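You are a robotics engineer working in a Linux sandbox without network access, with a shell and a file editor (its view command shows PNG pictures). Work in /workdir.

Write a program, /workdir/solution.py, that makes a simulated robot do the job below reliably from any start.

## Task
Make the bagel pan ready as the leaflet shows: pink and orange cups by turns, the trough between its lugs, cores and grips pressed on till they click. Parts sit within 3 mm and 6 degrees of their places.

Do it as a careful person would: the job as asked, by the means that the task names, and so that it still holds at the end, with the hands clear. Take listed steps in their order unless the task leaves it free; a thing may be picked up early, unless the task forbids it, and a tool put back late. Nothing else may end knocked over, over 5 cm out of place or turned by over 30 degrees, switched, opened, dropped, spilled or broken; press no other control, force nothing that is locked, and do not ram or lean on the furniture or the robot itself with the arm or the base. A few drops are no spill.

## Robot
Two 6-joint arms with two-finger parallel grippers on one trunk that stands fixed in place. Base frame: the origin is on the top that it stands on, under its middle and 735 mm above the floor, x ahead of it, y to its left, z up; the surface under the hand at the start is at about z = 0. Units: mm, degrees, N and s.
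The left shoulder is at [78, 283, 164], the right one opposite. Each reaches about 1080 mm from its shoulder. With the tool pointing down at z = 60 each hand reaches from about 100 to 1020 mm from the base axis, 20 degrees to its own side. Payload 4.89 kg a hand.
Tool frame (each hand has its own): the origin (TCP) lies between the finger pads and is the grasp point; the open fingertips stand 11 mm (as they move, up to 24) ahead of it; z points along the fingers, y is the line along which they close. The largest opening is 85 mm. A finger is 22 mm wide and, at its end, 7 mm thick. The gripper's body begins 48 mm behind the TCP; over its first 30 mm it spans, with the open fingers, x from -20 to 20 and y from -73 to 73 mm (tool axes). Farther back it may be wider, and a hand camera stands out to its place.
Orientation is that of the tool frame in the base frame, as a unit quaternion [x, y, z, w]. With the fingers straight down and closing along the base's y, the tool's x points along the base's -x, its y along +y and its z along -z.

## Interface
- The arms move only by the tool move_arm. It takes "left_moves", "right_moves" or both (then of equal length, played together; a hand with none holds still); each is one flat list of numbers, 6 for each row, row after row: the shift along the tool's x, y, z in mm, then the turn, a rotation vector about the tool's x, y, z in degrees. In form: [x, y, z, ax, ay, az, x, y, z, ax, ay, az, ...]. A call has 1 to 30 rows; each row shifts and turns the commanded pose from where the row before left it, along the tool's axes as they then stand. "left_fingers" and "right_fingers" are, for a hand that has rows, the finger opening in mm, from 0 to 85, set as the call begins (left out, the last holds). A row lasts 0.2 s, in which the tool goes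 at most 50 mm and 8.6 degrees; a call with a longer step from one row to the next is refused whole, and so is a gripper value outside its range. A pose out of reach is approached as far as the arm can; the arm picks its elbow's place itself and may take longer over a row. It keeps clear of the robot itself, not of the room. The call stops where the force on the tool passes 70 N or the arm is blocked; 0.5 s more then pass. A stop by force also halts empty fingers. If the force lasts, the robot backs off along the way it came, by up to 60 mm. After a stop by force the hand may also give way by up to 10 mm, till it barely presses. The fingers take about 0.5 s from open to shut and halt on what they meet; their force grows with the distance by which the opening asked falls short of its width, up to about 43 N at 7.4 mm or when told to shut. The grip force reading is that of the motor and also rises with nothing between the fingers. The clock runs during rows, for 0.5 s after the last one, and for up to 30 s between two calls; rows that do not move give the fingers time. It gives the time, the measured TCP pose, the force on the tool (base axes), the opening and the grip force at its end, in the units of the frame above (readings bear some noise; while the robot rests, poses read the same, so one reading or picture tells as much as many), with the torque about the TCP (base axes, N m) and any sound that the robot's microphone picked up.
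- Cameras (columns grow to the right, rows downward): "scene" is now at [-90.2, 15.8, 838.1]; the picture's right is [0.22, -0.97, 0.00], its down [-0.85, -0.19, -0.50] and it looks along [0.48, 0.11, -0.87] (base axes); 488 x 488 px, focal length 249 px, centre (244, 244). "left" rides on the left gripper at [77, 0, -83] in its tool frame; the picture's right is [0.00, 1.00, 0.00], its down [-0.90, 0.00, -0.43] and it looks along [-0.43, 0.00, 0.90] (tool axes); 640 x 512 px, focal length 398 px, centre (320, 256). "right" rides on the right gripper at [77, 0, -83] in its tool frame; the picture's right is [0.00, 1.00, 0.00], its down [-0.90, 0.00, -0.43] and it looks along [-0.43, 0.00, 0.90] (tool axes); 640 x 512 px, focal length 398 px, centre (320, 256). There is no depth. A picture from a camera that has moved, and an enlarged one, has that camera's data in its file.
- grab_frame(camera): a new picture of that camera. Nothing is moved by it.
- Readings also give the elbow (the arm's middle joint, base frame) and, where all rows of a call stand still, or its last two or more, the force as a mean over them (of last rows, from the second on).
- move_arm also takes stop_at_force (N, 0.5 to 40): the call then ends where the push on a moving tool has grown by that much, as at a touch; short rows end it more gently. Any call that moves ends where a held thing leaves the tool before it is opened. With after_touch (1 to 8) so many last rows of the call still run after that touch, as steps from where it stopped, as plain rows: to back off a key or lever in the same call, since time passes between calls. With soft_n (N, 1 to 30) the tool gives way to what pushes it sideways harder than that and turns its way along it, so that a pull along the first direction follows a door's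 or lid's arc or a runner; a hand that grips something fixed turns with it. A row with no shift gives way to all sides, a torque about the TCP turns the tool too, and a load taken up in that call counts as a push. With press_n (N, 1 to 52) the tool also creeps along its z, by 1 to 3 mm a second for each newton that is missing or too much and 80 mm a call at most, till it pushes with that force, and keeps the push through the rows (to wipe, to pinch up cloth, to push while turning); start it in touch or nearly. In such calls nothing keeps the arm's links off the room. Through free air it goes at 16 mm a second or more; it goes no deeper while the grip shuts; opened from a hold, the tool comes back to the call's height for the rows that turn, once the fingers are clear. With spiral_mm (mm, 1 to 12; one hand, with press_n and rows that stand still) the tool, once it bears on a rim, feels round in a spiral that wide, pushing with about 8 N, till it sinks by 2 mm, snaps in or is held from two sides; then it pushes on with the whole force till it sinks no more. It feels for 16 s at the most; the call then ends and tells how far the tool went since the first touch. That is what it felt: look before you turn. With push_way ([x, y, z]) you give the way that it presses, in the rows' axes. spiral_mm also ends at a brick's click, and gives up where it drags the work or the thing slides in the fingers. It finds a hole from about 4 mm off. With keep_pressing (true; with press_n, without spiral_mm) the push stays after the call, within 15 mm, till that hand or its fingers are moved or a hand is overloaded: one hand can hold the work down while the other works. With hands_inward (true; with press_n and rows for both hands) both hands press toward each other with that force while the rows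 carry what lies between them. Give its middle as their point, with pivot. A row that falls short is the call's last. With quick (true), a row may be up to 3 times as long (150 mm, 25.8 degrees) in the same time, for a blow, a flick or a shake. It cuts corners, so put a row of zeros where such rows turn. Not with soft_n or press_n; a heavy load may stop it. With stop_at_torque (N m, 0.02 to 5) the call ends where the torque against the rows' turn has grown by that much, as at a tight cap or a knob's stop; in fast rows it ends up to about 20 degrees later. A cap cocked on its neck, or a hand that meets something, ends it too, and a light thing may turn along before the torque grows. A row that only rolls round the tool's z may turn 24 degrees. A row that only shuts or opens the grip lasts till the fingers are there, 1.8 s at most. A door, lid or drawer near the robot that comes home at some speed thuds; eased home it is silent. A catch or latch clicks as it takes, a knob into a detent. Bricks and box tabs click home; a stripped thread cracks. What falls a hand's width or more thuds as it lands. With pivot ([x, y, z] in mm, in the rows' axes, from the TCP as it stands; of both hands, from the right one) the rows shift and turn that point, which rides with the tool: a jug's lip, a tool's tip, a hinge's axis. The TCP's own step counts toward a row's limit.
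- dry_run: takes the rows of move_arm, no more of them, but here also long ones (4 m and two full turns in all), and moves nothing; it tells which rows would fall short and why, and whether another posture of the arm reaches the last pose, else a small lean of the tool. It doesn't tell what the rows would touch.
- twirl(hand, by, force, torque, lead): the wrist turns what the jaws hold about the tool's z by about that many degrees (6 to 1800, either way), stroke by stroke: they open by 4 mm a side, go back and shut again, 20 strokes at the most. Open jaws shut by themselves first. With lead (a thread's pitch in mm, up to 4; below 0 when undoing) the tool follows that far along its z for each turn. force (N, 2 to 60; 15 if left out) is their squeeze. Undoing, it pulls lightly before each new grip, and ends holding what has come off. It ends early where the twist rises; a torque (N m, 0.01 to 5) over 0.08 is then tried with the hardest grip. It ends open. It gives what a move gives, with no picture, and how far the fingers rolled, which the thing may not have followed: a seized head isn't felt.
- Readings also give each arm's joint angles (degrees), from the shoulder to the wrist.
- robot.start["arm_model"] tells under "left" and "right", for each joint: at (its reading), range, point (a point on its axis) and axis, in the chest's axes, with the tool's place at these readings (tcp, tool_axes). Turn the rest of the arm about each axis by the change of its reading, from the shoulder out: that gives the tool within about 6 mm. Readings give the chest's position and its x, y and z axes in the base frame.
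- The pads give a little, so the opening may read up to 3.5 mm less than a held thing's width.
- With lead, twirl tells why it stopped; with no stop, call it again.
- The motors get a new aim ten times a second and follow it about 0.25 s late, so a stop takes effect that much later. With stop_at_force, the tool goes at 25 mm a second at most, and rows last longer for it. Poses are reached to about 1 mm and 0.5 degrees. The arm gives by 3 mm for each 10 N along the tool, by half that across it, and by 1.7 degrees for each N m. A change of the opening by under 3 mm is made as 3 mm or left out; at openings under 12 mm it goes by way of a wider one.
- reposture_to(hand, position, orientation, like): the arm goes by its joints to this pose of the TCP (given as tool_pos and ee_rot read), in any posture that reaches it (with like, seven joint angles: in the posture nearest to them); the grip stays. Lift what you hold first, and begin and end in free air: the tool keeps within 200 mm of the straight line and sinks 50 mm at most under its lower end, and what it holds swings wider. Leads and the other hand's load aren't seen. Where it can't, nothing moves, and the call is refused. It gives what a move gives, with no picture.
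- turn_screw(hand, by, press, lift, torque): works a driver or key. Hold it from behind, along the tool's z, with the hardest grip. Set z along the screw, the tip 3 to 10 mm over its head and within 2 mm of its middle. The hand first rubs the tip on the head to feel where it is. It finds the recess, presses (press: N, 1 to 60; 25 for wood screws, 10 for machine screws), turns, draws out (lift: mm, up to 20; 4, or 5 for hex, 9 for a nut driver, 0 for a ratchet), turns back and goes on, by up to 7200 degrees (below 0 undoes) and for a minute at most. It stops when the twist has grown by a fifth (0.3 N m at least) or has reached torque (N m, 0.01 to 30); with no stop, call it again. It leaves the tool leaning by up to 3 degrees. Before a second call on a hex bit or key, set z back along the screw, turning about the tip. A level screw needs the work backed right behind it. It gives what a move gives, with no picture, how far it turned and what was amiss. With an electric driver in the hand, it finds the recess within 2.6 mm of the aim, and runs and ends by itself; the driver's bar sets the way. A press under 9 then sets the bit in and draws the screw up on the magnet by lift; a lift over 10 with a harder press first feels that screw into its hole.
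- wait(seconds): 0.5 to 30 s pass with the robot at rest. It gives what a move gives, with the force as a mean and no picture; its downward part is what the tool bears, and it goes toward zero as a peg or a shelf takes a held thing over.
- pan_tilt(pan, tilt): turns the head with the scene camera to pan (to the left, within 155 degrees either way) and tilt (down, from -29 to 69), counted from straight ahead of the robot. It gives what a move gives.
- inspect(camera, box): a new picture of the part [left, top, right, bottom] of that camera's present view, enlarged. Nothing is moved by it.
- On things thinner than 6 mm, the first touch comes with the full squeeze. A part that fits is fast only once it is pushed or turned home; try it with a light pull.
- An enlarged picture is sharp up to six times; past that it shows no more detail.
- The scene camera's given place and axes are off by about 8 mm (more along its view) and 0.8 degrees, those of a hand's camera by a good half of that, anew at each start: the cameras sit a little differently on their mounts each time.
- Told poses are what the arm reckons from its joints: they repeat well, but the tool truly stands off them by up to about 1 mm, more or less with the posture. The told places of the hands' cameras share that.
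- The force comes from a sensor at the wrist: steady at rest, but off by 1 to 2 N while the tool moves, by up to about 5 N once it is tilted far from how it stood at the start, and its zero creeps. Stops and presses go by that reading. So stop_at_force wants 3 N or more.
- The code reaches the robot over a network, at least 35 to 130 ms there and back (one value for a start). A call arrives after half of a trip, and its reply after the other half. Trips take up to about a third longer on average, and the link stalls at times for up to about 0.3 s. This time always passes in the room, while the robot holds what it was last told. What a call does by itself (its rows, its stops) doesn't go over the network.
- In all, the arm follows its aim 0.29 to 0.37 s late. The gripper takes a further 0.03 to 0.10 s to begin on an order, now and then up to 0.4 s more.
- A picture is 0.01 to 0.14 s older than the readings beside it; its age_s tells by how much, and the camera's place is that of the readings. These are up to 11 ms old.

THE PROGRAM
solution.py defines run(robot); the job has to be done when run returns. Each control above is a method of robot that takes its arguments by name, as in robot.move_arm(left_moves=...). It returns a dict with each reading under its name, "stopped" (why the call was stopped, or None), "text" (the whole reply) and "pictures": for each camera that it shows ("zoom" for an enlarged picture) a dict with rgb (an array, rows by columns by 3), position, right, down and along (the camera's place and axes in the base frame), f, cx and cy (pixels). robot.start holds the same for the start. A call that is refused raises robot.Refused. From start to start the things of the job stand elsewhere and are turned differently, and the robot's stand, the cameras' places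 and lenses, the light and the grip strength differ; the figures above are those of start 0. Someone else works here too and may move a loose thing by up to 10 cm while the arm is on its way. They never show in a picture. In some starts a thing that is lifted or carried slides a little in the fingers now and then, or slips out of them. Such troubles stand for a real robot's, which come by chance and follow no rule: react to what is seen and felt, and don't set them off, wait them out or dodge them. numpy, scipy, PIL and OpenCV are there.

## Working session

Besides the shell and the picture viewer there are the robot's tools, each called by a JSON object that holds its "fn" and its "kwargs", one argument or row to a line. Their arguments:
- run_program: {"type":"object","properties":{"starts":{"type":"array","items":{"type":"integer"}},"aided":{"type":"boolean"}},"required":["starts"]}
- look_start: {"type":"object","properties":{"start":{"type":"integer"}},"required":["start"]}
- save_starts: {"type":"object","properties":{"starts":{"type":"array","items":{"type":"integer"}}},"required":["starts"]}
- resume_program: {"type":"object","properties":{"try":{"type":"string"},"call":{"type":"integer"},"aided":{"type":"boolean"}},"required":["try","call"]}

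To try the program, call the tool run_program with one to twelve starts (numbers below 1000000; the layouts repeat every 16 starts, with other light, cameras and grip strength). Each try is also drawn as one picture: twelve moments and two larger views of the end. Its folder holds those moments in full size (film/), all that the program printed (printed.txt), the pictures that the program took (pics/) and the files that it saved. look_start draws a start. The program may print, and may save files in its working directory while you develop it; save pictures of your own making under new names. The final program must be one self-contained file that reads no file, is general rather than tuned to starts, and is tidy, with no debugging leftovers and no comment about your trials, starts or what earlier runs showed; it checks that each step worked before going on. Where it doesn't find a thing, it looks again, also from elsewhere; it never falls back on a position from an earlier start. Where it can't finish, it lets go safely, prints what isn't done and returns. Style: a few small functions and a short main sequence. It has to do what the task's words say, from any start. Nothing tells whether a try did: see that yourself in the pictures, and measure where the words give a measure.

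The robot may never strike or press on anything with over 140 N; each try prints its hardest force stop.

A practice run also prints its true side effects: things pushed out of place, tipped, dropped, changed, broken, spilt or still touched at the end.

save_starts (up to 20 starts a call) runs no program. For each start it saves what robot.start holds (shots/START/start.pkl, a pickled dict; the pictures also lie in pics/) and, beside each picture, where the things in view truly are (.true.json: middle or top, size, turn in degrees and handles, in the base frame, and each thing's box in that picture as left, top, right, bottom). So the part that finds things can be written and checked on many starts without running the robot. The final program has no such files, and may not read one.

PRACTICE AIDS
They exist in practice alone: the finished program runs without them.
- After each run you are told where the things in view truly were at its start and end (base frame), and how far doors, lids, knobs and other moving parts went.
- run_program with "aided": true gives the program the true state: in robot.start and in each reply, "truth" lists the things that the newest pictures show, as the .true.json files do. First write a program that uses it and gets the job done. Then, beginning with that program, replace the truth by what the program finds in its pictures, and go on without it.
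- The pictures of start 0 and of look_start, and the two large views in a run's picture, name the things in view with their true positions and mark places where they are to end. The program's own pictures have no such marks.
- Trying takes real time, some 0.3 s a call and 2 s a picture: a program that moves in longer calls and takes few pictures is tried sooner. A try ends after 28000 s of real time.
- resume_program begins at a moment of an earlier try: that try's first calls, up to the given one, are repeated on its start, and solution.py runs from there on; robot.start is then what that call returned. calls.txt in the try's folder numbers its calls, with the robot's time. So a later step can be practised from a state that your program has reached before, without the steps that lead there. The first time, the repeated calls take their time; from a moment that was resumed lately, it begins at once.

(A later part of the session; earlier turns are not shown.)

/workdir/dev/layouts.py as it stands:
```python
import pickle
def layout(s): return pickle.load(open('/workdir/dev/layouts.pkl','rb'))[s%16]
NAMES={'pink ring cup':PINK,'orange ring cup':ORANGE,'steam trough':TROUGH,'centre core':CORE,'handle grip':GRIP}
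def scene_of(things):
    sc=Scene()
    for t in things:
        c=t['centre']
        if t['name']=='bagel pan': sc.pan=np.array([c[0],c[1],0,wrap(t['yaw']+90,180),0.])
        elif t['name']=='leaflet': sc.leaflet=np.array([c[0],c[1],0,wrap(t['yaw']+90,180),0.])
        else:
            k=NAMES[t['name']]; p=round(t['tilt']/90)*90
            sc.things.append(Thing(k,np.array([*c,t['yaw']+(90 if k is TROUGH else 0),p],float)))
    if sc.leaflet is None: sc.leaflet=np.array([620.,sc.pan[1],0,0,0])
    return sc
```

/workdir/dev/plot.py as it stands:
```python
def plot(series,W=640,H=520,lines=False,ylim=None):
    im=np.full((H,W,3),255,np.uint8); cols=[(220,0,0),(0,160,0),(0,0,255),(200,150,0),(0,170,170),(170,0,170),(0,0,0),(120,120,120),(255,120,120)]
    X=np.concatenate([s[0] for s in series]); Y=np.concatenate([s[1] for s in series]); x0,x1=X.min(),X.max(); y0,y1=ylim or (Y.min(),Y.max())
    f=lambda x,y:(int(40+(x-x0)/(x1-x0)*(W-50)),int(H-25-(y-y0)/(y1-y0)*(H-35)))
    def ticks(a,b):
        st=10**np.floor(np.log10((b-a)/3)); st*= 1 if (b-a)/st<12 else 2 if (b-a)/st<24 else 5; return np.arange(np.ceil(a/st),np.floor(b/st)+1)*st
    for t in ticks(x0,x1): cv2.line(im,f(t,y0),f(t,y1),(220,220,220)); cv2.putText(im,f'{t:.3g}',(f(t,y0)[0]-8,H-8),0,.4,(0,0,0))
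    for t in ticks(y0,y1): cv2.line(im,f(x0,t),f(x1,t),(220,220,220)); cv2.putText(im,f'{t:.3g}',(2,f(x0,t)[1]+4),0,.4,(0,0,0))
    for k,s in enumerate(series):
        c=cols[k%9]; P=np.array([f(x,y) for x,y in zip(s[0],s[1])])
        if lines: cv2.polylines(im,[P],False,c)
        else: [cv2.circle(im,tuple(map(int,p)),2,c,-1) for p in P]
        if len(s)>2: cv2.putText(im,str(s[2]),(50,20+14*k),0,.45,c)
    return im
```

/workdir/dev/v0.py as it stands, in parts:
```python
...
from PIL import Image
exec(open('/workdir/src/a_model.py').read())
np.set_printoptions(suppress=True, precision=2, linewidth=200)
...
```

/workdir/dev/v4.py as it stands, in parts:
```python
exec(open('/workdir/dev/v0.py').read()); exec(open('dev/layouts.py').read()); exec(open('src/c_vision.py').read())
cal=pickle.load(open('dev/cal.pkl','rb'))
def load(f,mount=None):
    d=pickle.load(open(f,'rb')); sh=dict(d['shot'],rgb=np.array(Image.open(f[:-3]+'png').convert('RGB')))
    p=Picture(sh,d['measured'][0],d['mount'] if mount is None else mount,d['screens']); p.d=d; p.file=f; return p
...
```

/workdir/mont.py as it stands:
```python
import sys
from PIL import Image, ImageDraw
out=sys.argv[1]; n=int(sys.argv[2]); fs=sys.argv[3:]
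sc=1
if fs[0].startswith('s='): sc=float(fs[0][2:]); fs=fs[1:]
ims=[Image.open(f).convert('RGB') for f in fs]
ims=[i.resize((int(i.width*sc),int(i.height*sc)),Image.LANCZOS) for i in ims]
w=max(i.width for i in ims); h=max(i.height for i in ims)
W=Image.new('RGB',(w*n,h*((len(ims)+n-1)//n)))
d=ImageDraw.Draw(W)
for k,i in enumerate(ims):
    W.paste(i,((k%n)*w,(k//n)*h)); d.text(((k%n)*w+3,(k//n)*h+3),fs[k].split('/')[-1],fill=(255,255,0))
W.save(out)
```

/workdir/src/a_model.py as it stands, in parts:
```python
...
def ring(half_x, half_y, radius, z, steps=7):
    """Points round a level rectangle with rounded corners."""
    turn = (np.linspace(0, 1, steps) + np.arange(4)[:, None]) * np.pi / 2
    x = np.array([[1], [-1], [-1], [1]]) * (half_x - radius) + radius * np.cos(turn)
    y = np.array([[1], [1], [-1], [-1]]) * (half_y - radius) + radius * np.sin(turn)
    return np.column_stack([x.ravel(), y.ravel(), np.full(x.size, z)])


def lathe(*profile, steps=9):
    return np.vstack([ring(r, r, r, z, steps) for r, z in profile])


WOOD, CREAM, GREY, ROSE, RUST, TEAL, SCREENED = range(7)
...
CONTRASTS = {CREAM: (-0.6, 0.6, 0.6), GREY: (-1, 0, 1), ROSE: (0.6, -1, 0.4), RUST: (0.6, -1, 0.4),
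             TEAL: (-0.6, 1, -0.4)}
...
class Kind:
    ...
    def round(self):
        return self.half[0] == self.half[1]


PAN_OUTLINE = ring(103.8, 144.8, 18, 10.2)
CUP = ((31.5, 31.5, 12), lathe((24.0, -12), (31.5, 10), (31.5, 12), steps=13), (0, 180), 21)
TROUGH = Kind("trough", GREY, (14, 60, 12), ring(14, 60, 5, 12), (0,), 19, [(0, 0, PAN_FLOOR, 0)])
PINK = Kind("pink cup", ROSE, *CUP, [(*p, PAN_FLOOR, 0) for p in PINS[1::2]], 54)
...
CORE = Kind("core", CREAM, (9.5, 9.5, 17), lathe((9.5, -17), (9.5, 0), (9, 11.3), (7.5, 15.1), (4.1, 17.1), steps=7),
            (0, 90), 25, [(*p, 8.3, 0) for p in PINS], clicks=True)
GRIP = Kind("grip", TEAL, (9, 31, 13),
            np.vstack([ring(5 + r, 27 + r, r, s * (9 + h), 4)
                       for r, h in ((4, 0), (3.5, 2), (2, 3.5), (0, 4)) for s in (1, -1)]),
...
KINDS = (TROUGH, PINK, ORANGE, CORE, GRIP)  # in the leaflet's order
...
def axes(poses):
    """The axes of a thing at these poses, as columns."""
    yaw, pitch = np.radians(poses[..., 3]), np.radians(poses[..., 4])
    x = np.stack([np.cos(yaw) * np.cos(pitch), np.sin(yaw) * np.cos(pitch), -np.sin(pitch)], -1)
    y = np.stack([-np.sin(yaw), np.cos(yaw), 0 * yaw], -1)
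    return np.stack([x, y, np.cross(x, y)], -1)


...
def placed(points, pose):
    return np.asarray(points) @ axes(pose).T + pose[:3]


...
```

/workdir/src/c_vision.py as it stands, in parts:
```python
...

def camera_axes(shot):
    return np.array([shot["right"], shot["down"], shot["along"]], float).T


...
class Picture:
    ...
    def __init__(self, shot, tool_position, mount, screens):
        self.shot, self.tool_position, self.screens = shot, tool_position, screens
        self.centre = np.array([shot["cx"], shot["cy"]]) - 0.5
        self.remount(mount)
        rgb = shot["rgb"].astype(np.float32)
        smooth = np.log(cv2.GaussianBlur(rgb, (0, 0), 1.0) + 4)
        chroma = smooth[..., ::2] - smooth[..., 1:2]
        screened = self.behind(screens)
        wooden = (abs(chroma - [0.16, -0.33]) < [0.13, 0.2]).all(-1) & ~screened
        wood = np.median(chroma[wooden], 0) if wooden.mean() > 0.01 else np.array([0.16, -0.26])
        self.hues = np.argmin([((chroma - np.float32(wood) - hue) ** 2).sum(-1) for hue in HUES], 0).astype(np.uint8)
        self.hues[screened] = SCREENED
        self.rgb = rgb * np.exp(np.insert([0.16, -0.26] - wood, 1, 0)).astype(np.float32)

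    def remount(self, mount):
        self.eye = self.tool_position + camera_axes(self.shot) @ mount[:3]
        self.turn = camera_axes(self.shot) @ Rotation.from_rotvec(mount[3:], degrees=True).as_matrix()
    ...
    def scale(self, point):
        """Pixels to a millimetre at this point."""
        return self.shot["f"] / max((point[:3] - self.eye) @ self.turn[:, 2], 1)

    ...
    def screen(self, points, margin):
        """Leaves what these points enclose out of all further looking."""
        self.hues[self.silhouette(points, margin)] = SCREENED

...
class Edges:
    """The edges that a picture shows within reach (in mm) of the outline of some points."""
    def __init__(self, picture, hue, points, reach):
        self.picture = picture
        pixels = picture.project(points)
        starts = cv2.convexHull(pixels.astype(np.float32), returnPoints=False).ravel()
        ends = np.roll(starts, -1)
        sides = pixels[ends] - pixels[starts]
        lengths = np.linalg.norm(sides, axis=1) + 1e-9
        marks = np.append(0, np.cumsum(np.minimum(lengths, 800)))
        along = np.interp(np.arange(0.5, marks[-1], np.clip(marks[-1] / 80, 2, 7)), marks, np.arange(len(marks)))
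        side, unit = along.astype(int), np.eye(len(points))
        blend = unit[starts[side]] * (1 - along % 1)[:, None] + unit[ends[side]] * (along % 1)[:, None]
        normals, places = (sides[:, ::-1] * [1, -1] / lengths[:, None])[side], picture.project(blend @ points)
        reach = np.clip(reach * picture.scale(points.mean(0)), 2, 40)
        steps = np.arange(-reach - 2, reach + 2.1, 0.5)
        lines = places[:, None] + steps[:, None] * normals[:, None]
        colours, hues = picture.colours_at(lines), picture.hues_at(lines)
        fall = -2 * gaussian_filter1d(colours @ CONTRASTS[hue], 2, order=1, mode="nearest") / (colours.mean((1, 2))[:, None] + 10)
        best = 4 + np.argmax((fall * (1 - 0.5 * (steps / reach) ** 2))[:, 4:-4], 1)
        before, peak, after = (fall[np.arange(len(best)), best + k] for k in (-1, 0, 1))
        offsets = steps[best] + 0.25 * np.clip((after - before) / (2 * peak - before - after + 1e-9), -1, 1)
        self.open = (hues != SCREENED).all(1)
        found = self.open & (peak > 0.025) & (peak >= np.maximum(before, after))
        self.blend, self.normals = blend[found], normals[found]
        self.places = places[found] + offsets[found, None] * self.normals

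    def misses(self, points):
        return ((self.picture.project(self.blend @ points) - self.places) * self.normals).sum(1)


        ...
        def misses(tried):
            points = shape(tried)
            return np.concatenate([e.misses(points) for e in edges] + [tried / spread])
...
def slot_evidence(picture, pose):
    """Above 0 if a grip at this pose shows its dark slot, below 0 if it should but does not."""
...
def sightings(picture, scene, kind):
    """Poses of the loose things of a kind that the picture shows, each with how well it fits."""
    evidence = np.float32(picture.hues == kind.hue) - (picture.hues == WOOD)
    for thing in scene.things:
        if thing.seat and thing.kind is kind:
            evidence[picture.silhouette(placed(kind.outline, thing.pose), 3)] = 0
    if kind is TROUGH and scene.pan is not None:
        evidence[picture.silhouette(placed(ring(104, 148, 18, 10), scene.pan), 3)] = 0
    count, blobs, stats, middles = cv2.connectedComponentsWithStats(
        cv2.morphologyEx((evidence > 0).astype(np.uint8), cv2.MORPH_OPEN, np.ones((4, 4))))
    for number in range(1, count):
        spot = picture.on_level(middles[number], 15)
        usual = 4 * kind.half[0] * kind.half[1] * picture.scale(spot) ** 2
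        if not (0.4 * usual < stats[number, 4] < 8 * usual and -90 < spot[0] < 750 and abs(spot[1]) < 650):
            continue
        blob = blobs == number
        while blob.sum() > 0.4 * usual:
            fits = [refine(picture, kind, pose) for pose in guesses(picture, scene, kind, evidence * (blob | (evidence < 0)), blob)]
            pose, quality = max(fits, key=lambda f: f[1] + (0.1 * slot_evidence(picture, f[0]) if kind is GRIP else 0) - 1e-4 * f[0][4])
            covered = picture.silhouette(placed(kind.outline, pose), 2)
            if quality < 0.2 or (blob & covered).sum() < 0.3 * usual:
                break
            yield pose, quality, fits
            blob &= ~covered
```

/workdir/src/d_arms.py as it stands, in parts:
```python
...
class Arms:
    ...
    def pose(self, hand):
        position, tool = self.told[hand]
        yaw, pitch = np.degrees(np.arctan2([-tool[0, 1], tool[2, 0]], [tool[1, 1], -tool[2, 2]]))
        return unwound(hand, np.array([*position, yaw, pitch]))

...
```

View /workdir/pics/a.png

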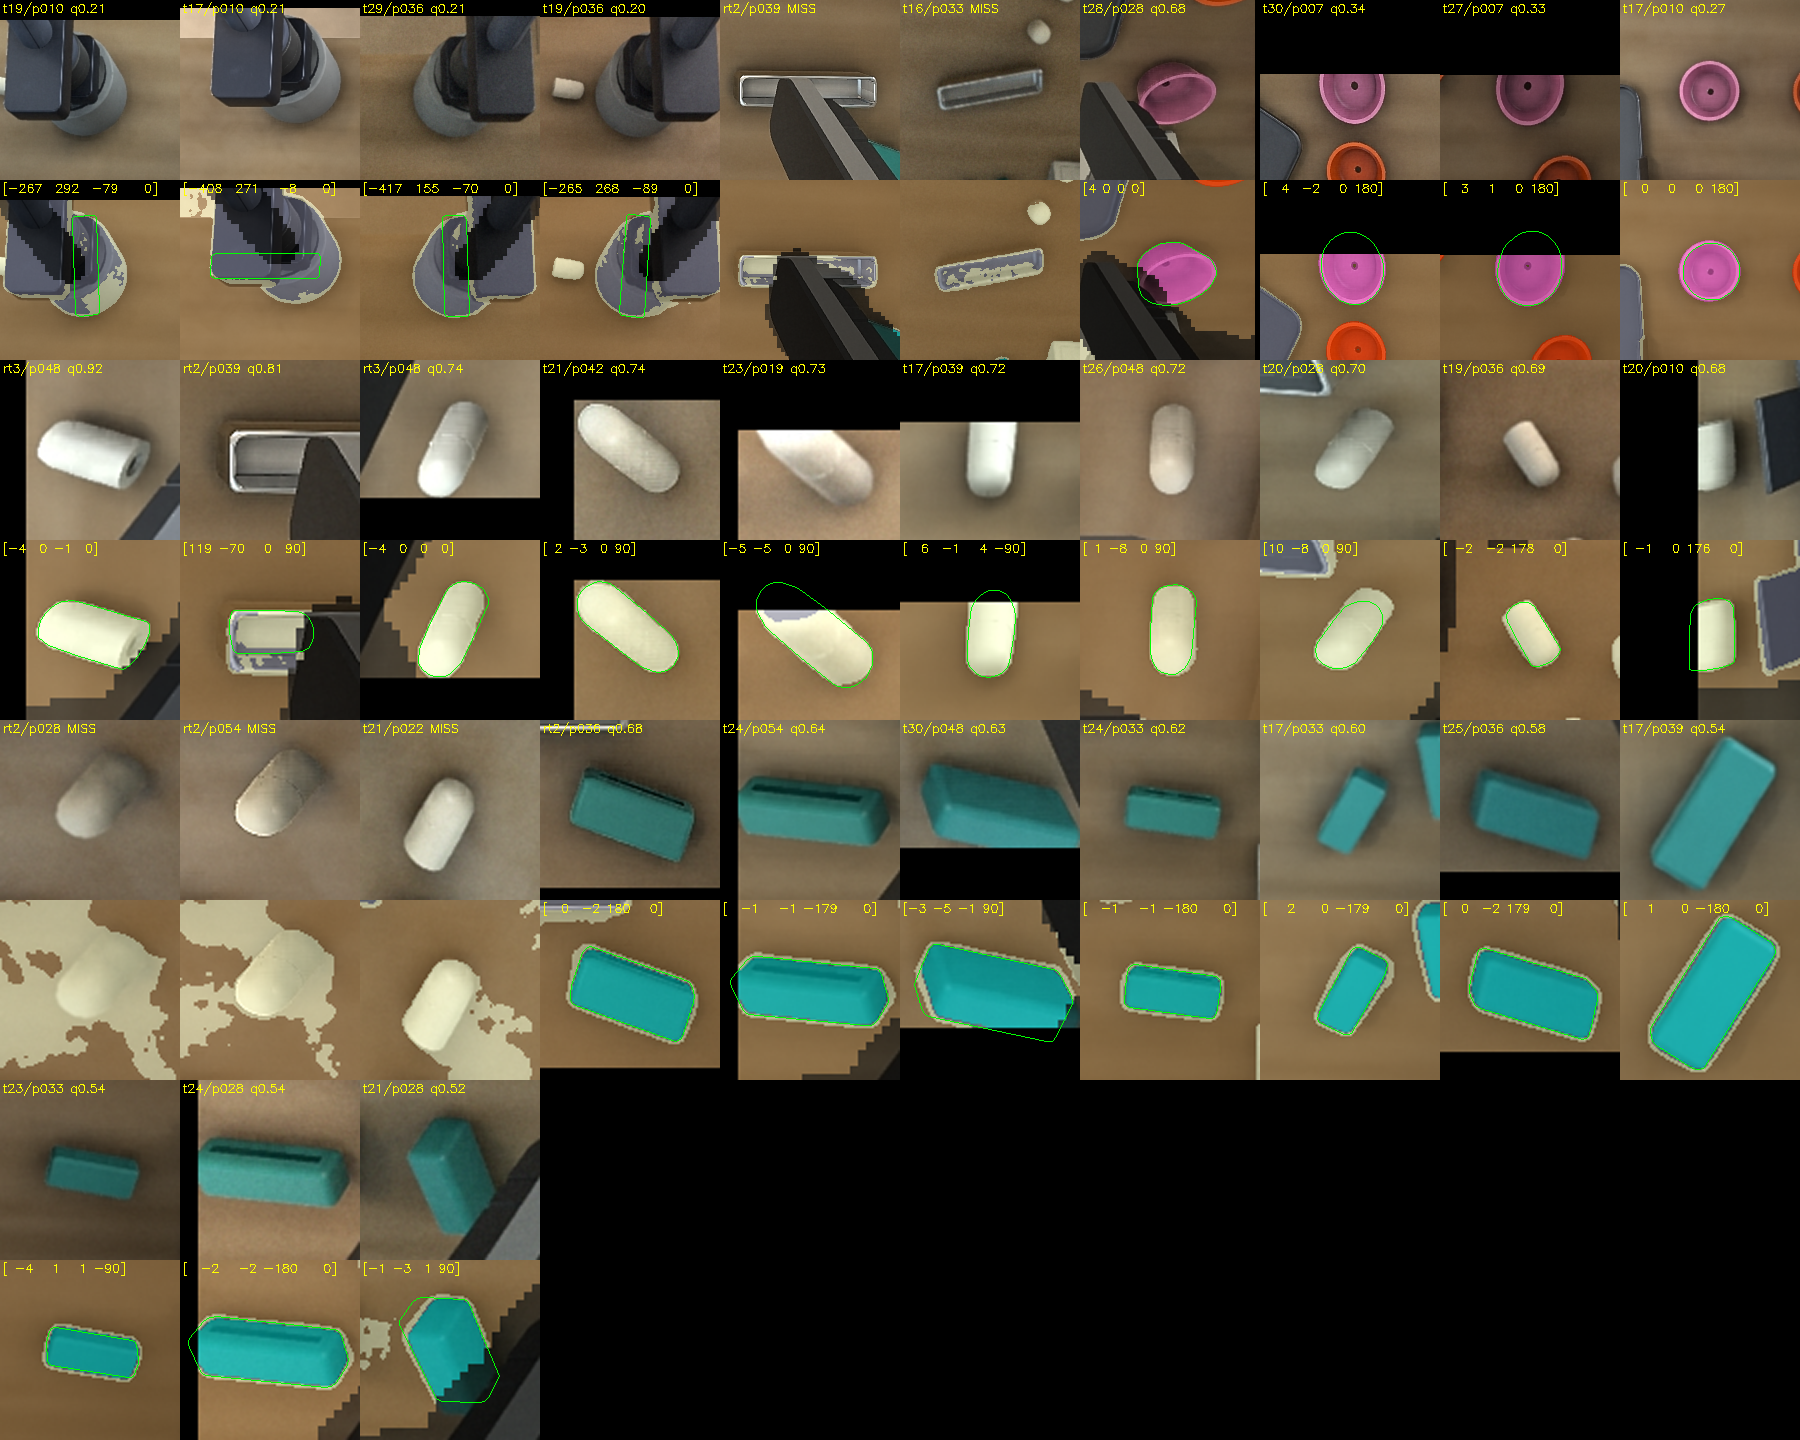

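```bash
cd /workdir && cat > dev/v6.py <<'EOF'
exec(open('/workdir/dev/v4.py').read().split("if __name__")[0]); exec(open('dev/plot.py').read())
c2=pickle.load(open('dev/cal2.pkl','rb')); A=pickle.load(open('dev/det.pkl','rb'))
A=[a for a in A if a['e'] is not None and a['e'][4]==0 and np.linalg.norm(a['e'][:2])<3.5 and a['dist']<400]
D={}; last=None
for a in A:
    if a['f']!=last: last=a['f']; p=load(last,c2[last[:-9],pickle.load(open(last,'rb'))['hand']][0])
    k=next(k for k in KINDS if k.name==a['k']); P=placed(k.outline,a['pose']); e=Edges(p,k.hue,P,2.0)
    m=-e.misses(P)/p.scale(a['pose']); L=e.blend@k.outline
    v=(a['pose'][:3]-p.eye); v/=np.linalg.norm(v); 
    n3=e.normals@p.turn[:,:2].T; n3-=np.outer(n3@v,v); n3/=np.linalg.norm(n3,axis=1,keepdims=True); nl=n3@axes(a['pose'])
    D.setdefault((a['k'],a['pose'][4]),[]).append(np.c_[np.degrees(np.arcsin(nl[:,2])),m,L[:,2],abs(nl[:,0])>abs(nl[:,1])])
ims=[]
for key,v in D.items():
    v=np.vstack(v); S=[]
    for sel in ((v[:,3]==0),(v[:,3]==1)) if key[0] in('grip','trough') else (v[:,3]>=0,):
        w=v[sel]; b=np.round(w[:,0]/10)*10; u=[x for x in np.unique(b) if (b==x).sum()>15]
        for q in (20,50,80): S.append((np.array(u),np.array([np.percentile(w[b==x,1],q) for x in u]),f'{key} {q}'))
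    ims.append(plot(S,480,420,True,(-2,2)))
while len(ims)%4: ims.append(ims[0]*0)
Image.fromarray(np.vstack([np.hstack(ims[i:i+4]) for i in range(0,len(ims),4)])).save('pics/a.png')
EOF
export OMP_NUM_THREADS=1 OPENBLAS_NUM_THREADS=1; python dev/v6.py
```

```text
(no output)
```

View /workdir/pics/a.png

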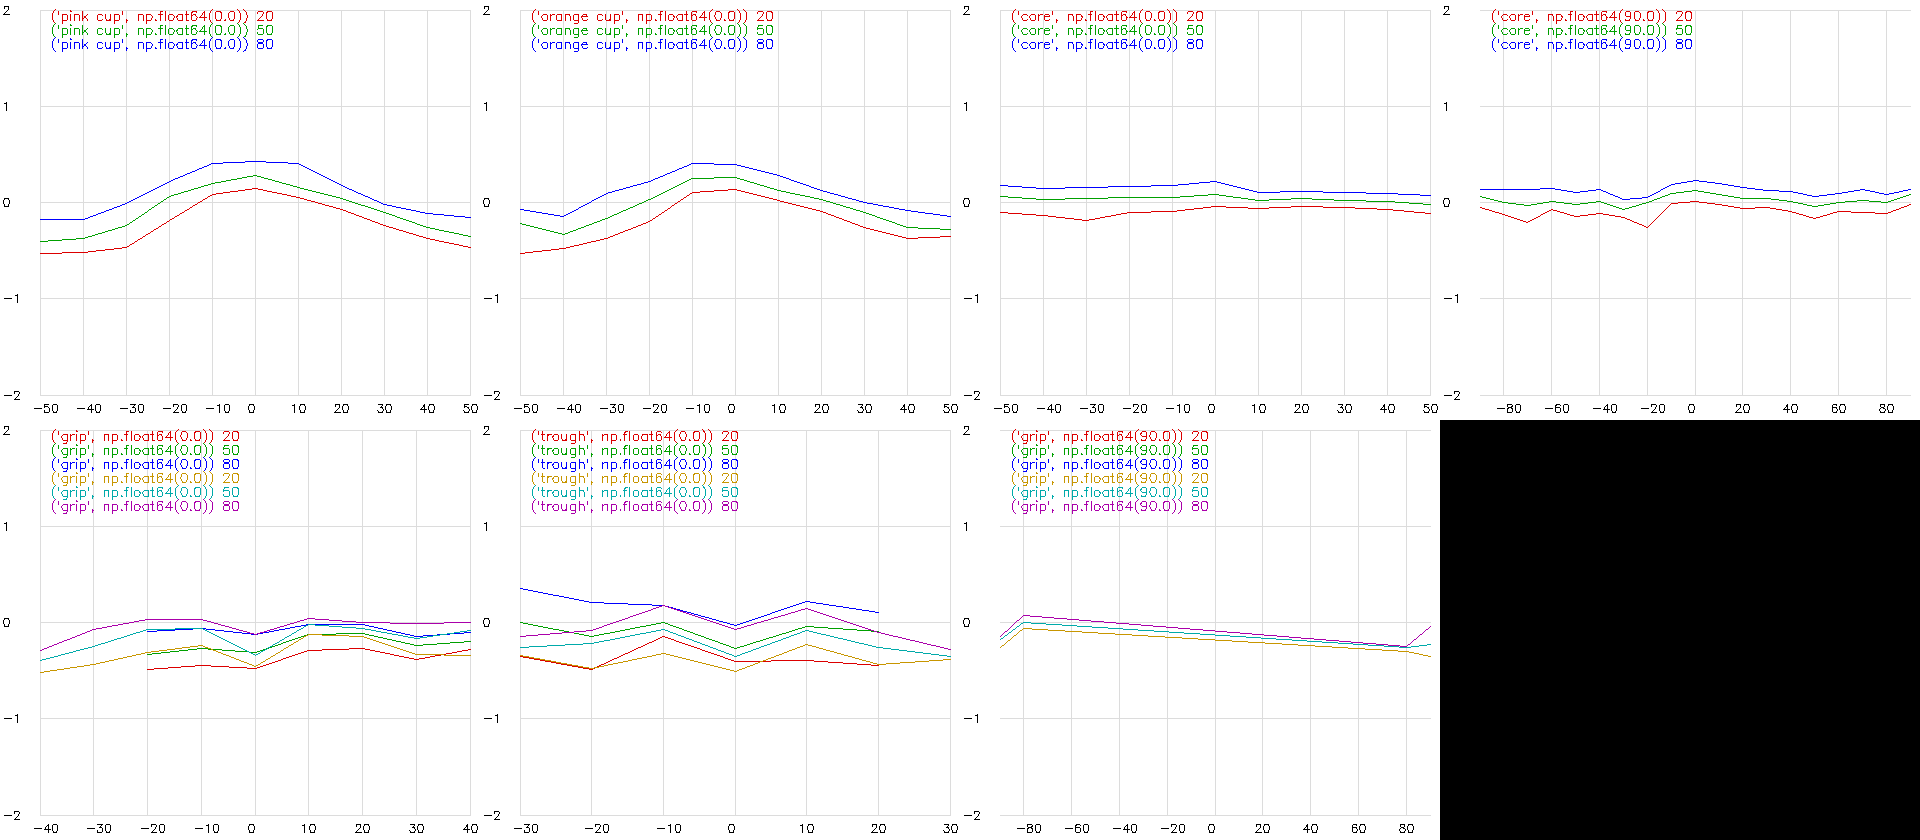

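```bash
cd /workdir && python - <<'EOF'
s=open('src/c_vision.py').read()
old=s[s.index("        fall = -2 *"):s.index("        self.blend, self.normals")]
new='''        fall = -2 * gaussian_filter1d(colours @ CONTRASTS[hue], 2, order=1, mode="nearest")
        fall /= colours.mean((1, 2))[:, None] + 10
        peaks = fall * (fall > np.roll(fall, 1, 1)) * (fall > np.roll(fall, -1, 1))
        best = 4 + np.argmax((peaks * (1 - 0.5 * (steps / reach) ** 2))[:, 4:-4], 1)
        before, peak, after = (fall[np.arange(len(best)), best + k] for k in (-1, 0, 1))
        offsets = steps[best] + 0.25 * (after - before) / (abs(2 * peak - before - after) + 1e-9)
        self.open = (hues != SCREENED).all(1)
        found = self.open & (peak > np.maximum(0.015, np.maximum(before, after)))
'''
s=s.replace(old,new)
s=s.replace('''        self.hues[screened] = SCREENED
''','''        self.hues[screened] = SCREENED
        self.paleness = chroma[..., 1] - chroma[..., 0]
        for points in MAST:
            self.screen(points, 4)
''').replace('''        self.hues[screened] = SCREENED
        self.paleness''','''        self.hues[screened] = SCREENED
        self.paleness''')
s=s.replace('''    evidence = np.float32(picture.hues == kind.hue) - (picture.hues == WOOD)
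''','''    evidence = np.float32(picture.hues == kind.hue) - (picture.hues == WOOD)
    if kind is CORE:
        pale = cv2.GaussianBlur(np.where(picture.hues <= CREAM, picture.paleness, np.median(picture.paleness[picture.hues == WOOD])), (0, 0), 1.5)
        evidence[(evidence > 0) & (cv2.morphologyEx(pale, cv2.MORPH_TOPHAT, np.ones((91, 91))) < 0.1)] = -1
    if kind is TROUGH:
        evidence[picture.hues == CREAM] = 0.5
''')
s=s.replace('''def camera_axes(shot):''','''MAST = (lathe((48, 0), (48, 42)), np.vstack([ring(86, 26, 3, z) for z in (85, 110)]))


def camera_axes(shot):''')
open('src/c_vision.py','w').write(s)
s=open('src/a_model.py').read()
s=s.replace("lathe((24.0, -12), (31.5, 10), (31.5, 12), steps=13)","lathe((23.6, -12), (31.2, 9), (31.8, 10.2), (31.2, 11.5), (30, 12), steps=13)")
s=s.replace("ring(14, 60, 5, 12)","ring(13.8, 59.8, 5, 12)").replace("ring(5 + r, 27 + r, r, s * (9 + h), 4)","ring(4.8 + r, 26.8 + r, r, s * (8.8 + h), 4)")
open('src/a_model.py','w').write(s)
EOF
rm dev/cal2.pkl; export OMP_NUM_THREADS=1 OPENBLAS_NUM_THREADS=1; python dev/v5.py
```

```text
0.86 0.88 0.86 0.87 0.89 0.84 0.88 0.86 0.87 0.87 0.86 0.89 0.89 0.9 0.89 0.9 0.89 0.88 0.86 0.89 0.89 0.9 0.86 0.86 0.9 0.9 0.91 0.9 0.9 0.88 0.9 0.86 0.89 0.87 0.87 0.88 time [0.11 0.24 0.42]
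trough good 50 missed 1 bad 0 err [0.99 1.94 2.71] yaw [0.34 0.83 1.29] q [0.54 0.72 0.85 0.9 ] badq []
pink cup good 183 missed 0 bad 6 err [1.21 2.31 3.09] yaw [0. 0. 0.] q [0.81 0.84 0.9  0.93] badq [0.97 0.92 0.67 0.66 0.4  0.37]
orange cup good 177 missed 0 bad 1 err [1.16 2.2  3.07] yaw [0. 0. 0.] q [0.76 0.83 0.89 0.93] badq [0.45]
core good 389 missed 0 bad 141 err [1.01 2.05 2.89] yaw [0.   0.38 0.99] q [0.7  0.78 0.9  0.96] badq [0.99 0.94 0.91 0.91 0.9  0.89 0.88 0.87 0.86 0.83 0.82 0.8  0.8  0.79 0.78 0.74 0.73 0.7  0.69 0.58 0.57 0.5  0.5  0.5  0.49]
grip good 91 missed 0 bad 23 err [1.1  2.26 3.28] yaw [0.35 0.79 1.71] q [0.72 0.78 0.9  0.95] badq [0.99 0.99 0.99 0.99 0.97 0.97 0.97 0.95 0.95 0.95 0.95 0.94 0.94 0.93 0.88 0.88 0.87 0.78 0.77 0.73 0.71 0.71 0.57]
```

View /workdir/pics/a.png

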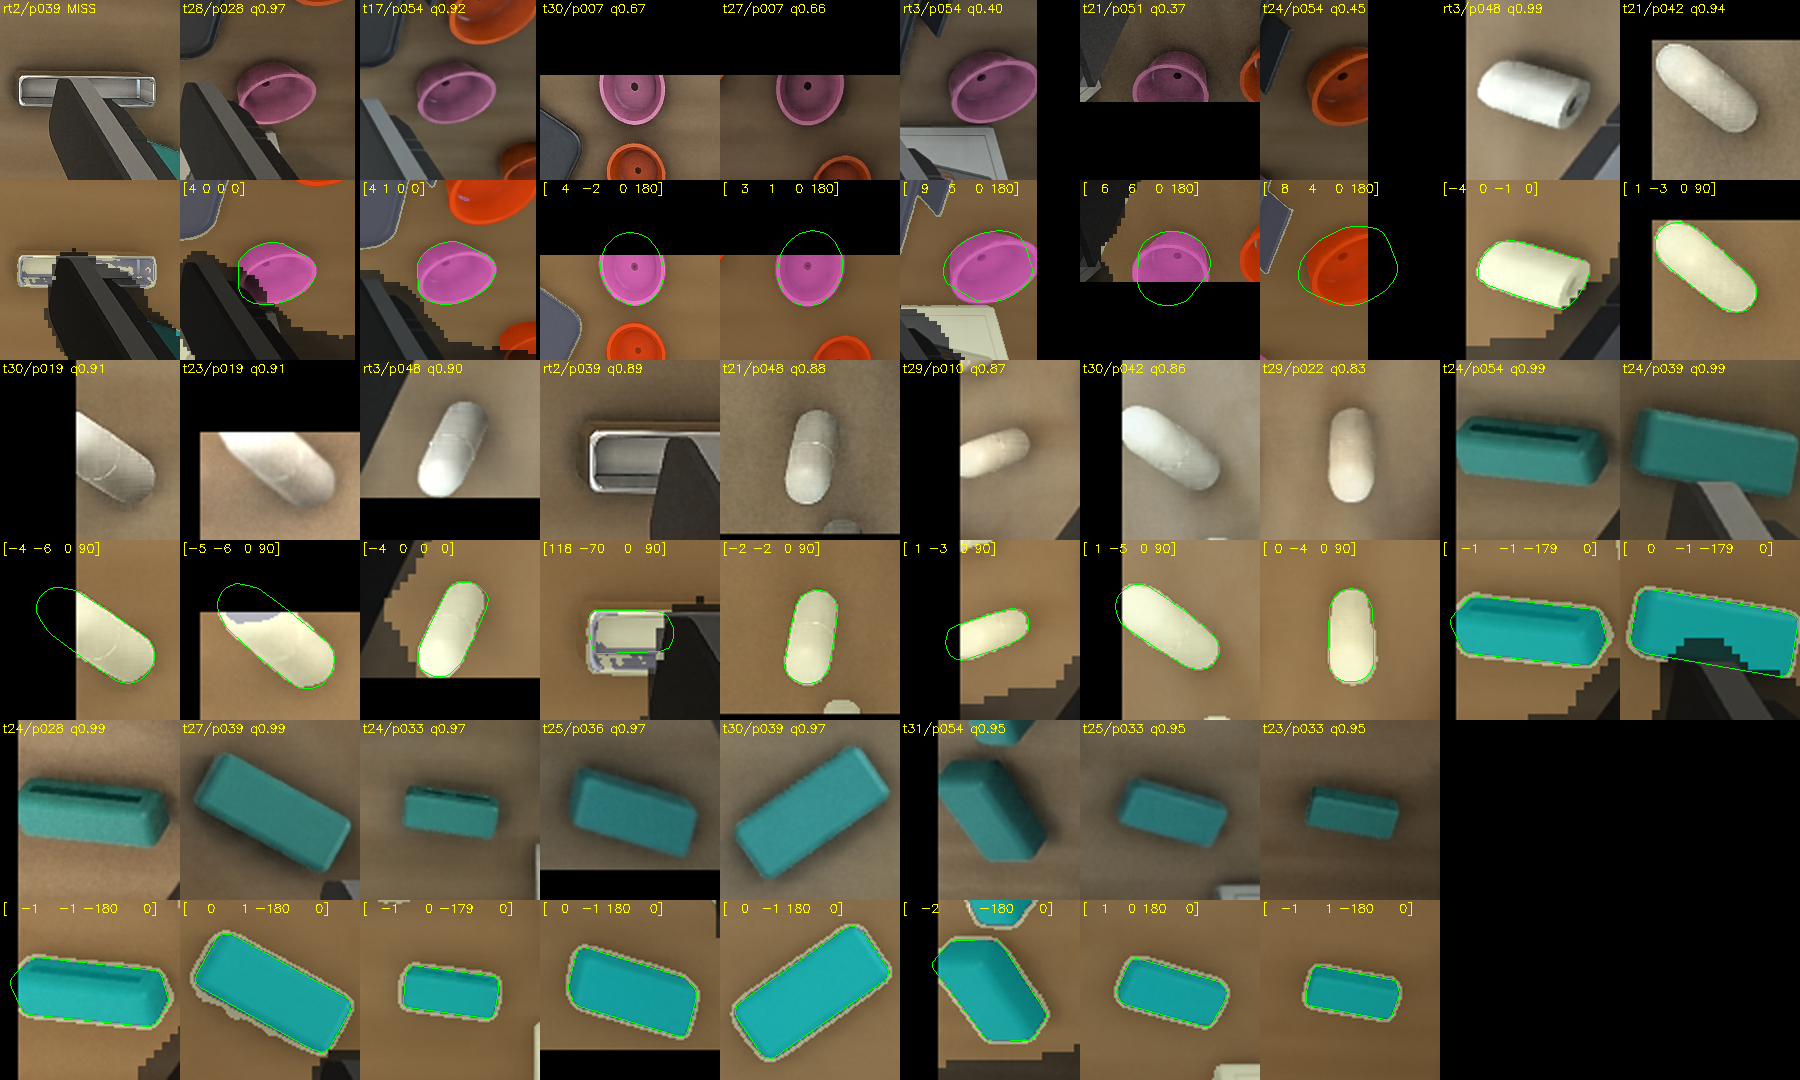

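```bash
cd /workdir && cat > dev/v7.py <<'EOF'
exec(open('/workdir/dev/v4.py').read().split("if __name__")[0])
c2=pickle.load(open('dev/cal2.pkl','rb')); A=pickle.load(open('dev/det.pkl','rb'))
for a in A:
    if a['k']=='grip' and a['e'] is not None and (a['truth'][4]==90 or a['e'][4]):
        p=load(a['f'],c2[a['f'][:-9],pickle.load(open(a['f'],'rb'))['hand']][0]); pose=a['pose']
        fac=-axes(pose)[:,2]@(p.eye-pose[:3])/a['dist']
        print(a['f'][-16:],a['truth'][3:],pose[3:].round(),'facing %.2f'%fac,'%.2f %.2f'%(slot_evidence(p,pose),slot_evidence(p,pose+[0,0,0,180,0])),[(int(x),float(y)) for x,y in a['qs']])
EOF
python dev/v7.py
```

```text
_start2/p033.pkl [161.  90.] [-20.  90.] facing 0.35 0.47 -0.00 [(0, 0.73), (90, 0.77), (180, 0.73), (90, 0.77)]
_start2/p036.pkl [161.  90.] [-19.  90.] facing 0.39 1.00 -0.00 [(0, 0.83), (90, 0.94), (180, 0.83), (90, 0.94)]
start17/p033.pkl [58. 90.] [58. 90.] facing 0.09 -0.00 -0.00 [(0, 0.45), (90, 0.95), (180, 0.45), (90, 0.95)]
start17/p039.pkl [58. 90.] [238.  90.] facing -0.21 -0.00 -0.84 [(0, 0.56), (90, 0.87), (180, 0.56), (90, 0.87)]
start18/p033.pkl [161.  90.] [-17.   0.] facing -0.92 -0.00 -0.00 [(0, 0.73), (90, 0.74), (180, 0.73), (90, 0.74)]
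start18/p036.pkl [161.  90.] [161.  90.] facing -0.39 -0.00 -0.32 [(0, 0.84), (90, 0.89), (180, 0.84), (90, 0.89)]
start18/p039.pkl [161.  90.] [-19.  90.] facing -0.23 -0.00 -0.88 [(0, 0.36), (90, 0.71), (180, 0.36), (90, 0.71)]
start21/p028.pkl [-96.   0.] [84. 90.] facing -0.46 -0.00 -0.85 [(0, 0.0), (90, 0.71), (180, 0.0), (90, 0.71)]
start23/p033.pkl [-13.  90.] [167.  90.] facing -0.54 -0.00 -0.86 [(0, 0.76), (90, 0.95), (180, 0.76), (90, 0.95)]
start24/p028.pkl [170.  90.] [-10.  90.] facing 0.72 1.00 -0.00 [(0, 0.47), (90, 0.99), (180, 0.47), (90, 0.99)]
start24/p033.pkl [170.  90.] [-9. 90.] facing 0.51 0.48 -0.00 [(0, 0.75), (90, 0.97), (180, 0.75), (90, 0.97)]
start24/p039.pkl [170.  90.] [-9. 90.] facing 0.08 -0.00 -0.00 [(0, 0.58), (90, 0.99), (180, 0.58), (90, 0.99)]
start24/p045.pkl [-103.    0.] [76. 90.] facing -0.48 -0.00 -0.75 [(0, 0.0), (90, 0.57), (180, 0.0), (90, 0.57)]
start24/p054.pkl [170.  90.] [-9. 90.] facing 0.72 1.00 -0.00 [(0, 0.52), (90, 0.99), (180, 0.52), (90, 0.99)]
start25/p007.pkl [-16.  90.] [164.  90.] facing -0.47 -0.00 -0.85 [(0, 0.64), (90, 0.88), (180, 0.64), (90, 0.88)]
start25/p033.pkl [-16.  90.] [164.  90.] facing -0.28 -0.00 -0.85 [(0, 0.43), (90, 0.95), (180, 0.43), (90, 0.95)]
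start25/p036.pkl [-16.  90.] [164.  90.] facing -0.31 -0.00 -0.86 [(0, 0.43), (90, 0.97), (180, 0.43), (90, 0.97)]
start27/p033.pkl [16. 90.] [196.  90.] facing -0.30 -0.00 -0.84 [(0, 0.47), (90, 0.95), (180, 0.47), (90, 0.95)]
start27/p036.pkl [16. 90.] [196.  90.] facing -0.29 -0.00 -0.85 [(0, 0.41), (90, 0.94), (180, 0.41), (90, 0.94)]
start27/p039.pkl [16. 90.] [196.  90.] facing 0.05 -0.00 -0.00 [(0, 0.33), (90, 0.99), (180, 0.33), (90, 0.99)]
start30/p033.pkl [-146.   90.] [214.  90.] facing -0.23 -0.00 -0.58 [(0, 0.51), (90, 0.84), (180, 0.51), (90, 0.84)]
start30/p039.pkl [-146.   90.] [34. 90.] facing 0.11 -0.00 -0.00 [(0, 0.36), (90, 0.97), (180, 0.36), (90, 0.97)]
start30/p048.pkl [-95.   0.] [84. 90.] facing -0.59 -0.00 -0.84 [(0, 0.0), (90, 0.78), (180, 0.0), (90, 0.78)]
start31/p033.pkl [-89.  90.] [90. 90.] facing -0.16 -0.00 -0.00 [(0, 0.5), (90, 0.88), (180, 0.5), (90, 0.88)]
start31/p039.pkl [-89.  90.] [-90.  90.] facing -0.22 -0.00 -0.87 [(0, 0.4), (90, 0.73), (180, 0.4), (90, 0.73)]
start31/p054.pkl [-89.  90.] [91. 90.] facing -0.59 -0.00 -0.88 [(0, 0.58), (90, 0.95), (180, 0.58), (90, 0.95)]
```

```bash
cd /workdir && grep -h -i -B3 -A3 "snap" runs/008_start0/log.txt | cut -c1-330 | head -40; cat runs/008_start0/printed.txt | head -20; python -c "
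import pickle
d=pickle.load(open('shots/0/start.pkl','rb')); print(d.keys())"; python mont.py pics/a.png 4 s=0.75 runs/008_start0/{trough,cup,core,grip}_hover.png runs/008_start0/{trough,cup,core,grip}_done.png
```

```text
   core [388.2, 121.6, 46.2] [-0.003, 1.0, 0.001, 0.002] F [-1.0, -2.4, 10.4] T [-0.01, 0.18, 0.01] w 18.5 42.6 t 79.9 []
   core [388.2, 121.7, 46.1] [-0.003, 1.0, 0.001, 0.002] F [-1.6, -3.1, 13.0] T [-0.01, 0.19, 0.01] w 18.5 42.7 t 81.2 []
   core [388.2, 121.7, 46.1] [-0.003, 1.0, 0.0, 0.002] F [-2.2, -3.5, 15.0] T [-0.05, 0.18, 0.02] w 18.5 42.8 t 82.5 []
   core [387.8, 121.2, 45.0] [-0.003, 1.0, 0.0, 0.002] F [-2.5, -4.0, 15.4] T [-0.05, 0.17, 0.03] w 18.5 42.8 t 83.8 ['heard: snap']
   core [387.8, 121.2, 45.0] [-0.003, 1.0, 0.0, 0.002] F [-2.9, -4.3, 17.5] T [-0.06, 0.16, 0.01] w 18.5 42.6 t 85.2 []
   core [387.8, 121.2, 44.9] [-0.003, 1.0, 0.0, 0.002] F [-3.7, -5.5, 21.1] T [-0.03, 0.19, -0.01] w 18.5 42.8 t 86.5 []
   core [387.9, 121.2, 44.9] [-0.003, 1.0, -0.001, 0.003] F [-4.0, -5.4, 22.6] T [-0.1, 0.17, 0.02] w 18.5 42.6 t 87.8 []
--
   grip [329.5, -25.9, 57.6] [-0.004, 1.0, 0.002, 0.002] F [1.0, -1.2, 10.8] T [0.01, -0.07, 0.01] w 17.9 42.8 t 119.5 []
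   grip [329.7, -25.8, 57.5] [-0.005, 1.0, 0.001, 0.0] F [-1.4, -2.4, 13.8] T [-0.02, 0.01, 0.04] w 17.9 43.2 t 120.8 []
   grip [329.7, -25.8, 57.4] [-0.005, 1.0, 0.001, 0.002] F [0.4, -2.2, 15.7] T [-0.05, 0.01, 0.04] w 17.9 43.0 t 122.1 []
   grip [329.6, -26.0, 56.5] [-0.004, 1.0, 0.0, 0.001] F [-0.2, -4.1, 17.6] T [-0.06, 0.09, 0.01] w 17.9 43.1 t 123.5 ['heard: snap']
   grip [329.6, -26.0, 56.5] [-0.004, 1.0, 0.0, 0.001] F [-0.1, -3.9, 17.7] T [-0.07, 0.09, 0.01] w 17.9 43.0 t 124.8 []
   grip [329.7, -26.0, 56.4] [-0.004, 1.0, 0.001, 0.0] F [-3.7, -4.0, 22.9] T [-0.09, 0.09, 0.01] w 17.9 42.8 t 126.1 []
   grip [329.7, -26.0, 56.4] [-0.004, 1.0, 0.001, 0.0] F [-4.2, -4.5, 25.5] T [-0.12, 0.16, 0.0] w 17.9 42.7 t 127.4 []
STOPPED stopped in row 11 (right hand): the force on the tool changed by as much as was asked; the commanded pose now lies on the row's line, as far along as the tool got
STOPPED stopped in row 8 (right hand): the force on the tool changed by as much as was asked; the commanded pose now lies on the row's line, as far along as the tool got
STOPPED stopped in row 12 (right hand): the force on the tool changed by as much as was asked; the commanded pose now lies on the row's line, as far along as the tool got
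STOPPED stopped in row 16 (right hand): the force on the tool changed by as much as was asked; the commanded pose now lies on the row's line, as far along as the tool got
STOPPED stopped in row 18 (right hand): the force on the tool changed by as much as was asked; the commanded pose now lies on the row's line, as far along as the tool got
STOPPED stopped in row 16 (right hand): the force on the tool changed by as much as was asked; the commanded pose now lies on the row's line, as far along as the tool got
dict_keys(['stopped', 'text', 'time_s', 'left_tool_pos', 'left_ee_rot', 'left_contact_force', 'left_torque', 'left_gripper_width', 'left_gripper_force', 'left_joint angles', 'left_elbow', 'right_tool_pos', 'right_ee_rot', 'right_contact_force', 'right_torque', 'right_gripper_width', 'right_gripper_force', 'right_joint angles', 'right_elbow', 'chest position', 'chest axes', 'head pan, tilt', 'pictures', 'arm_model'])
```

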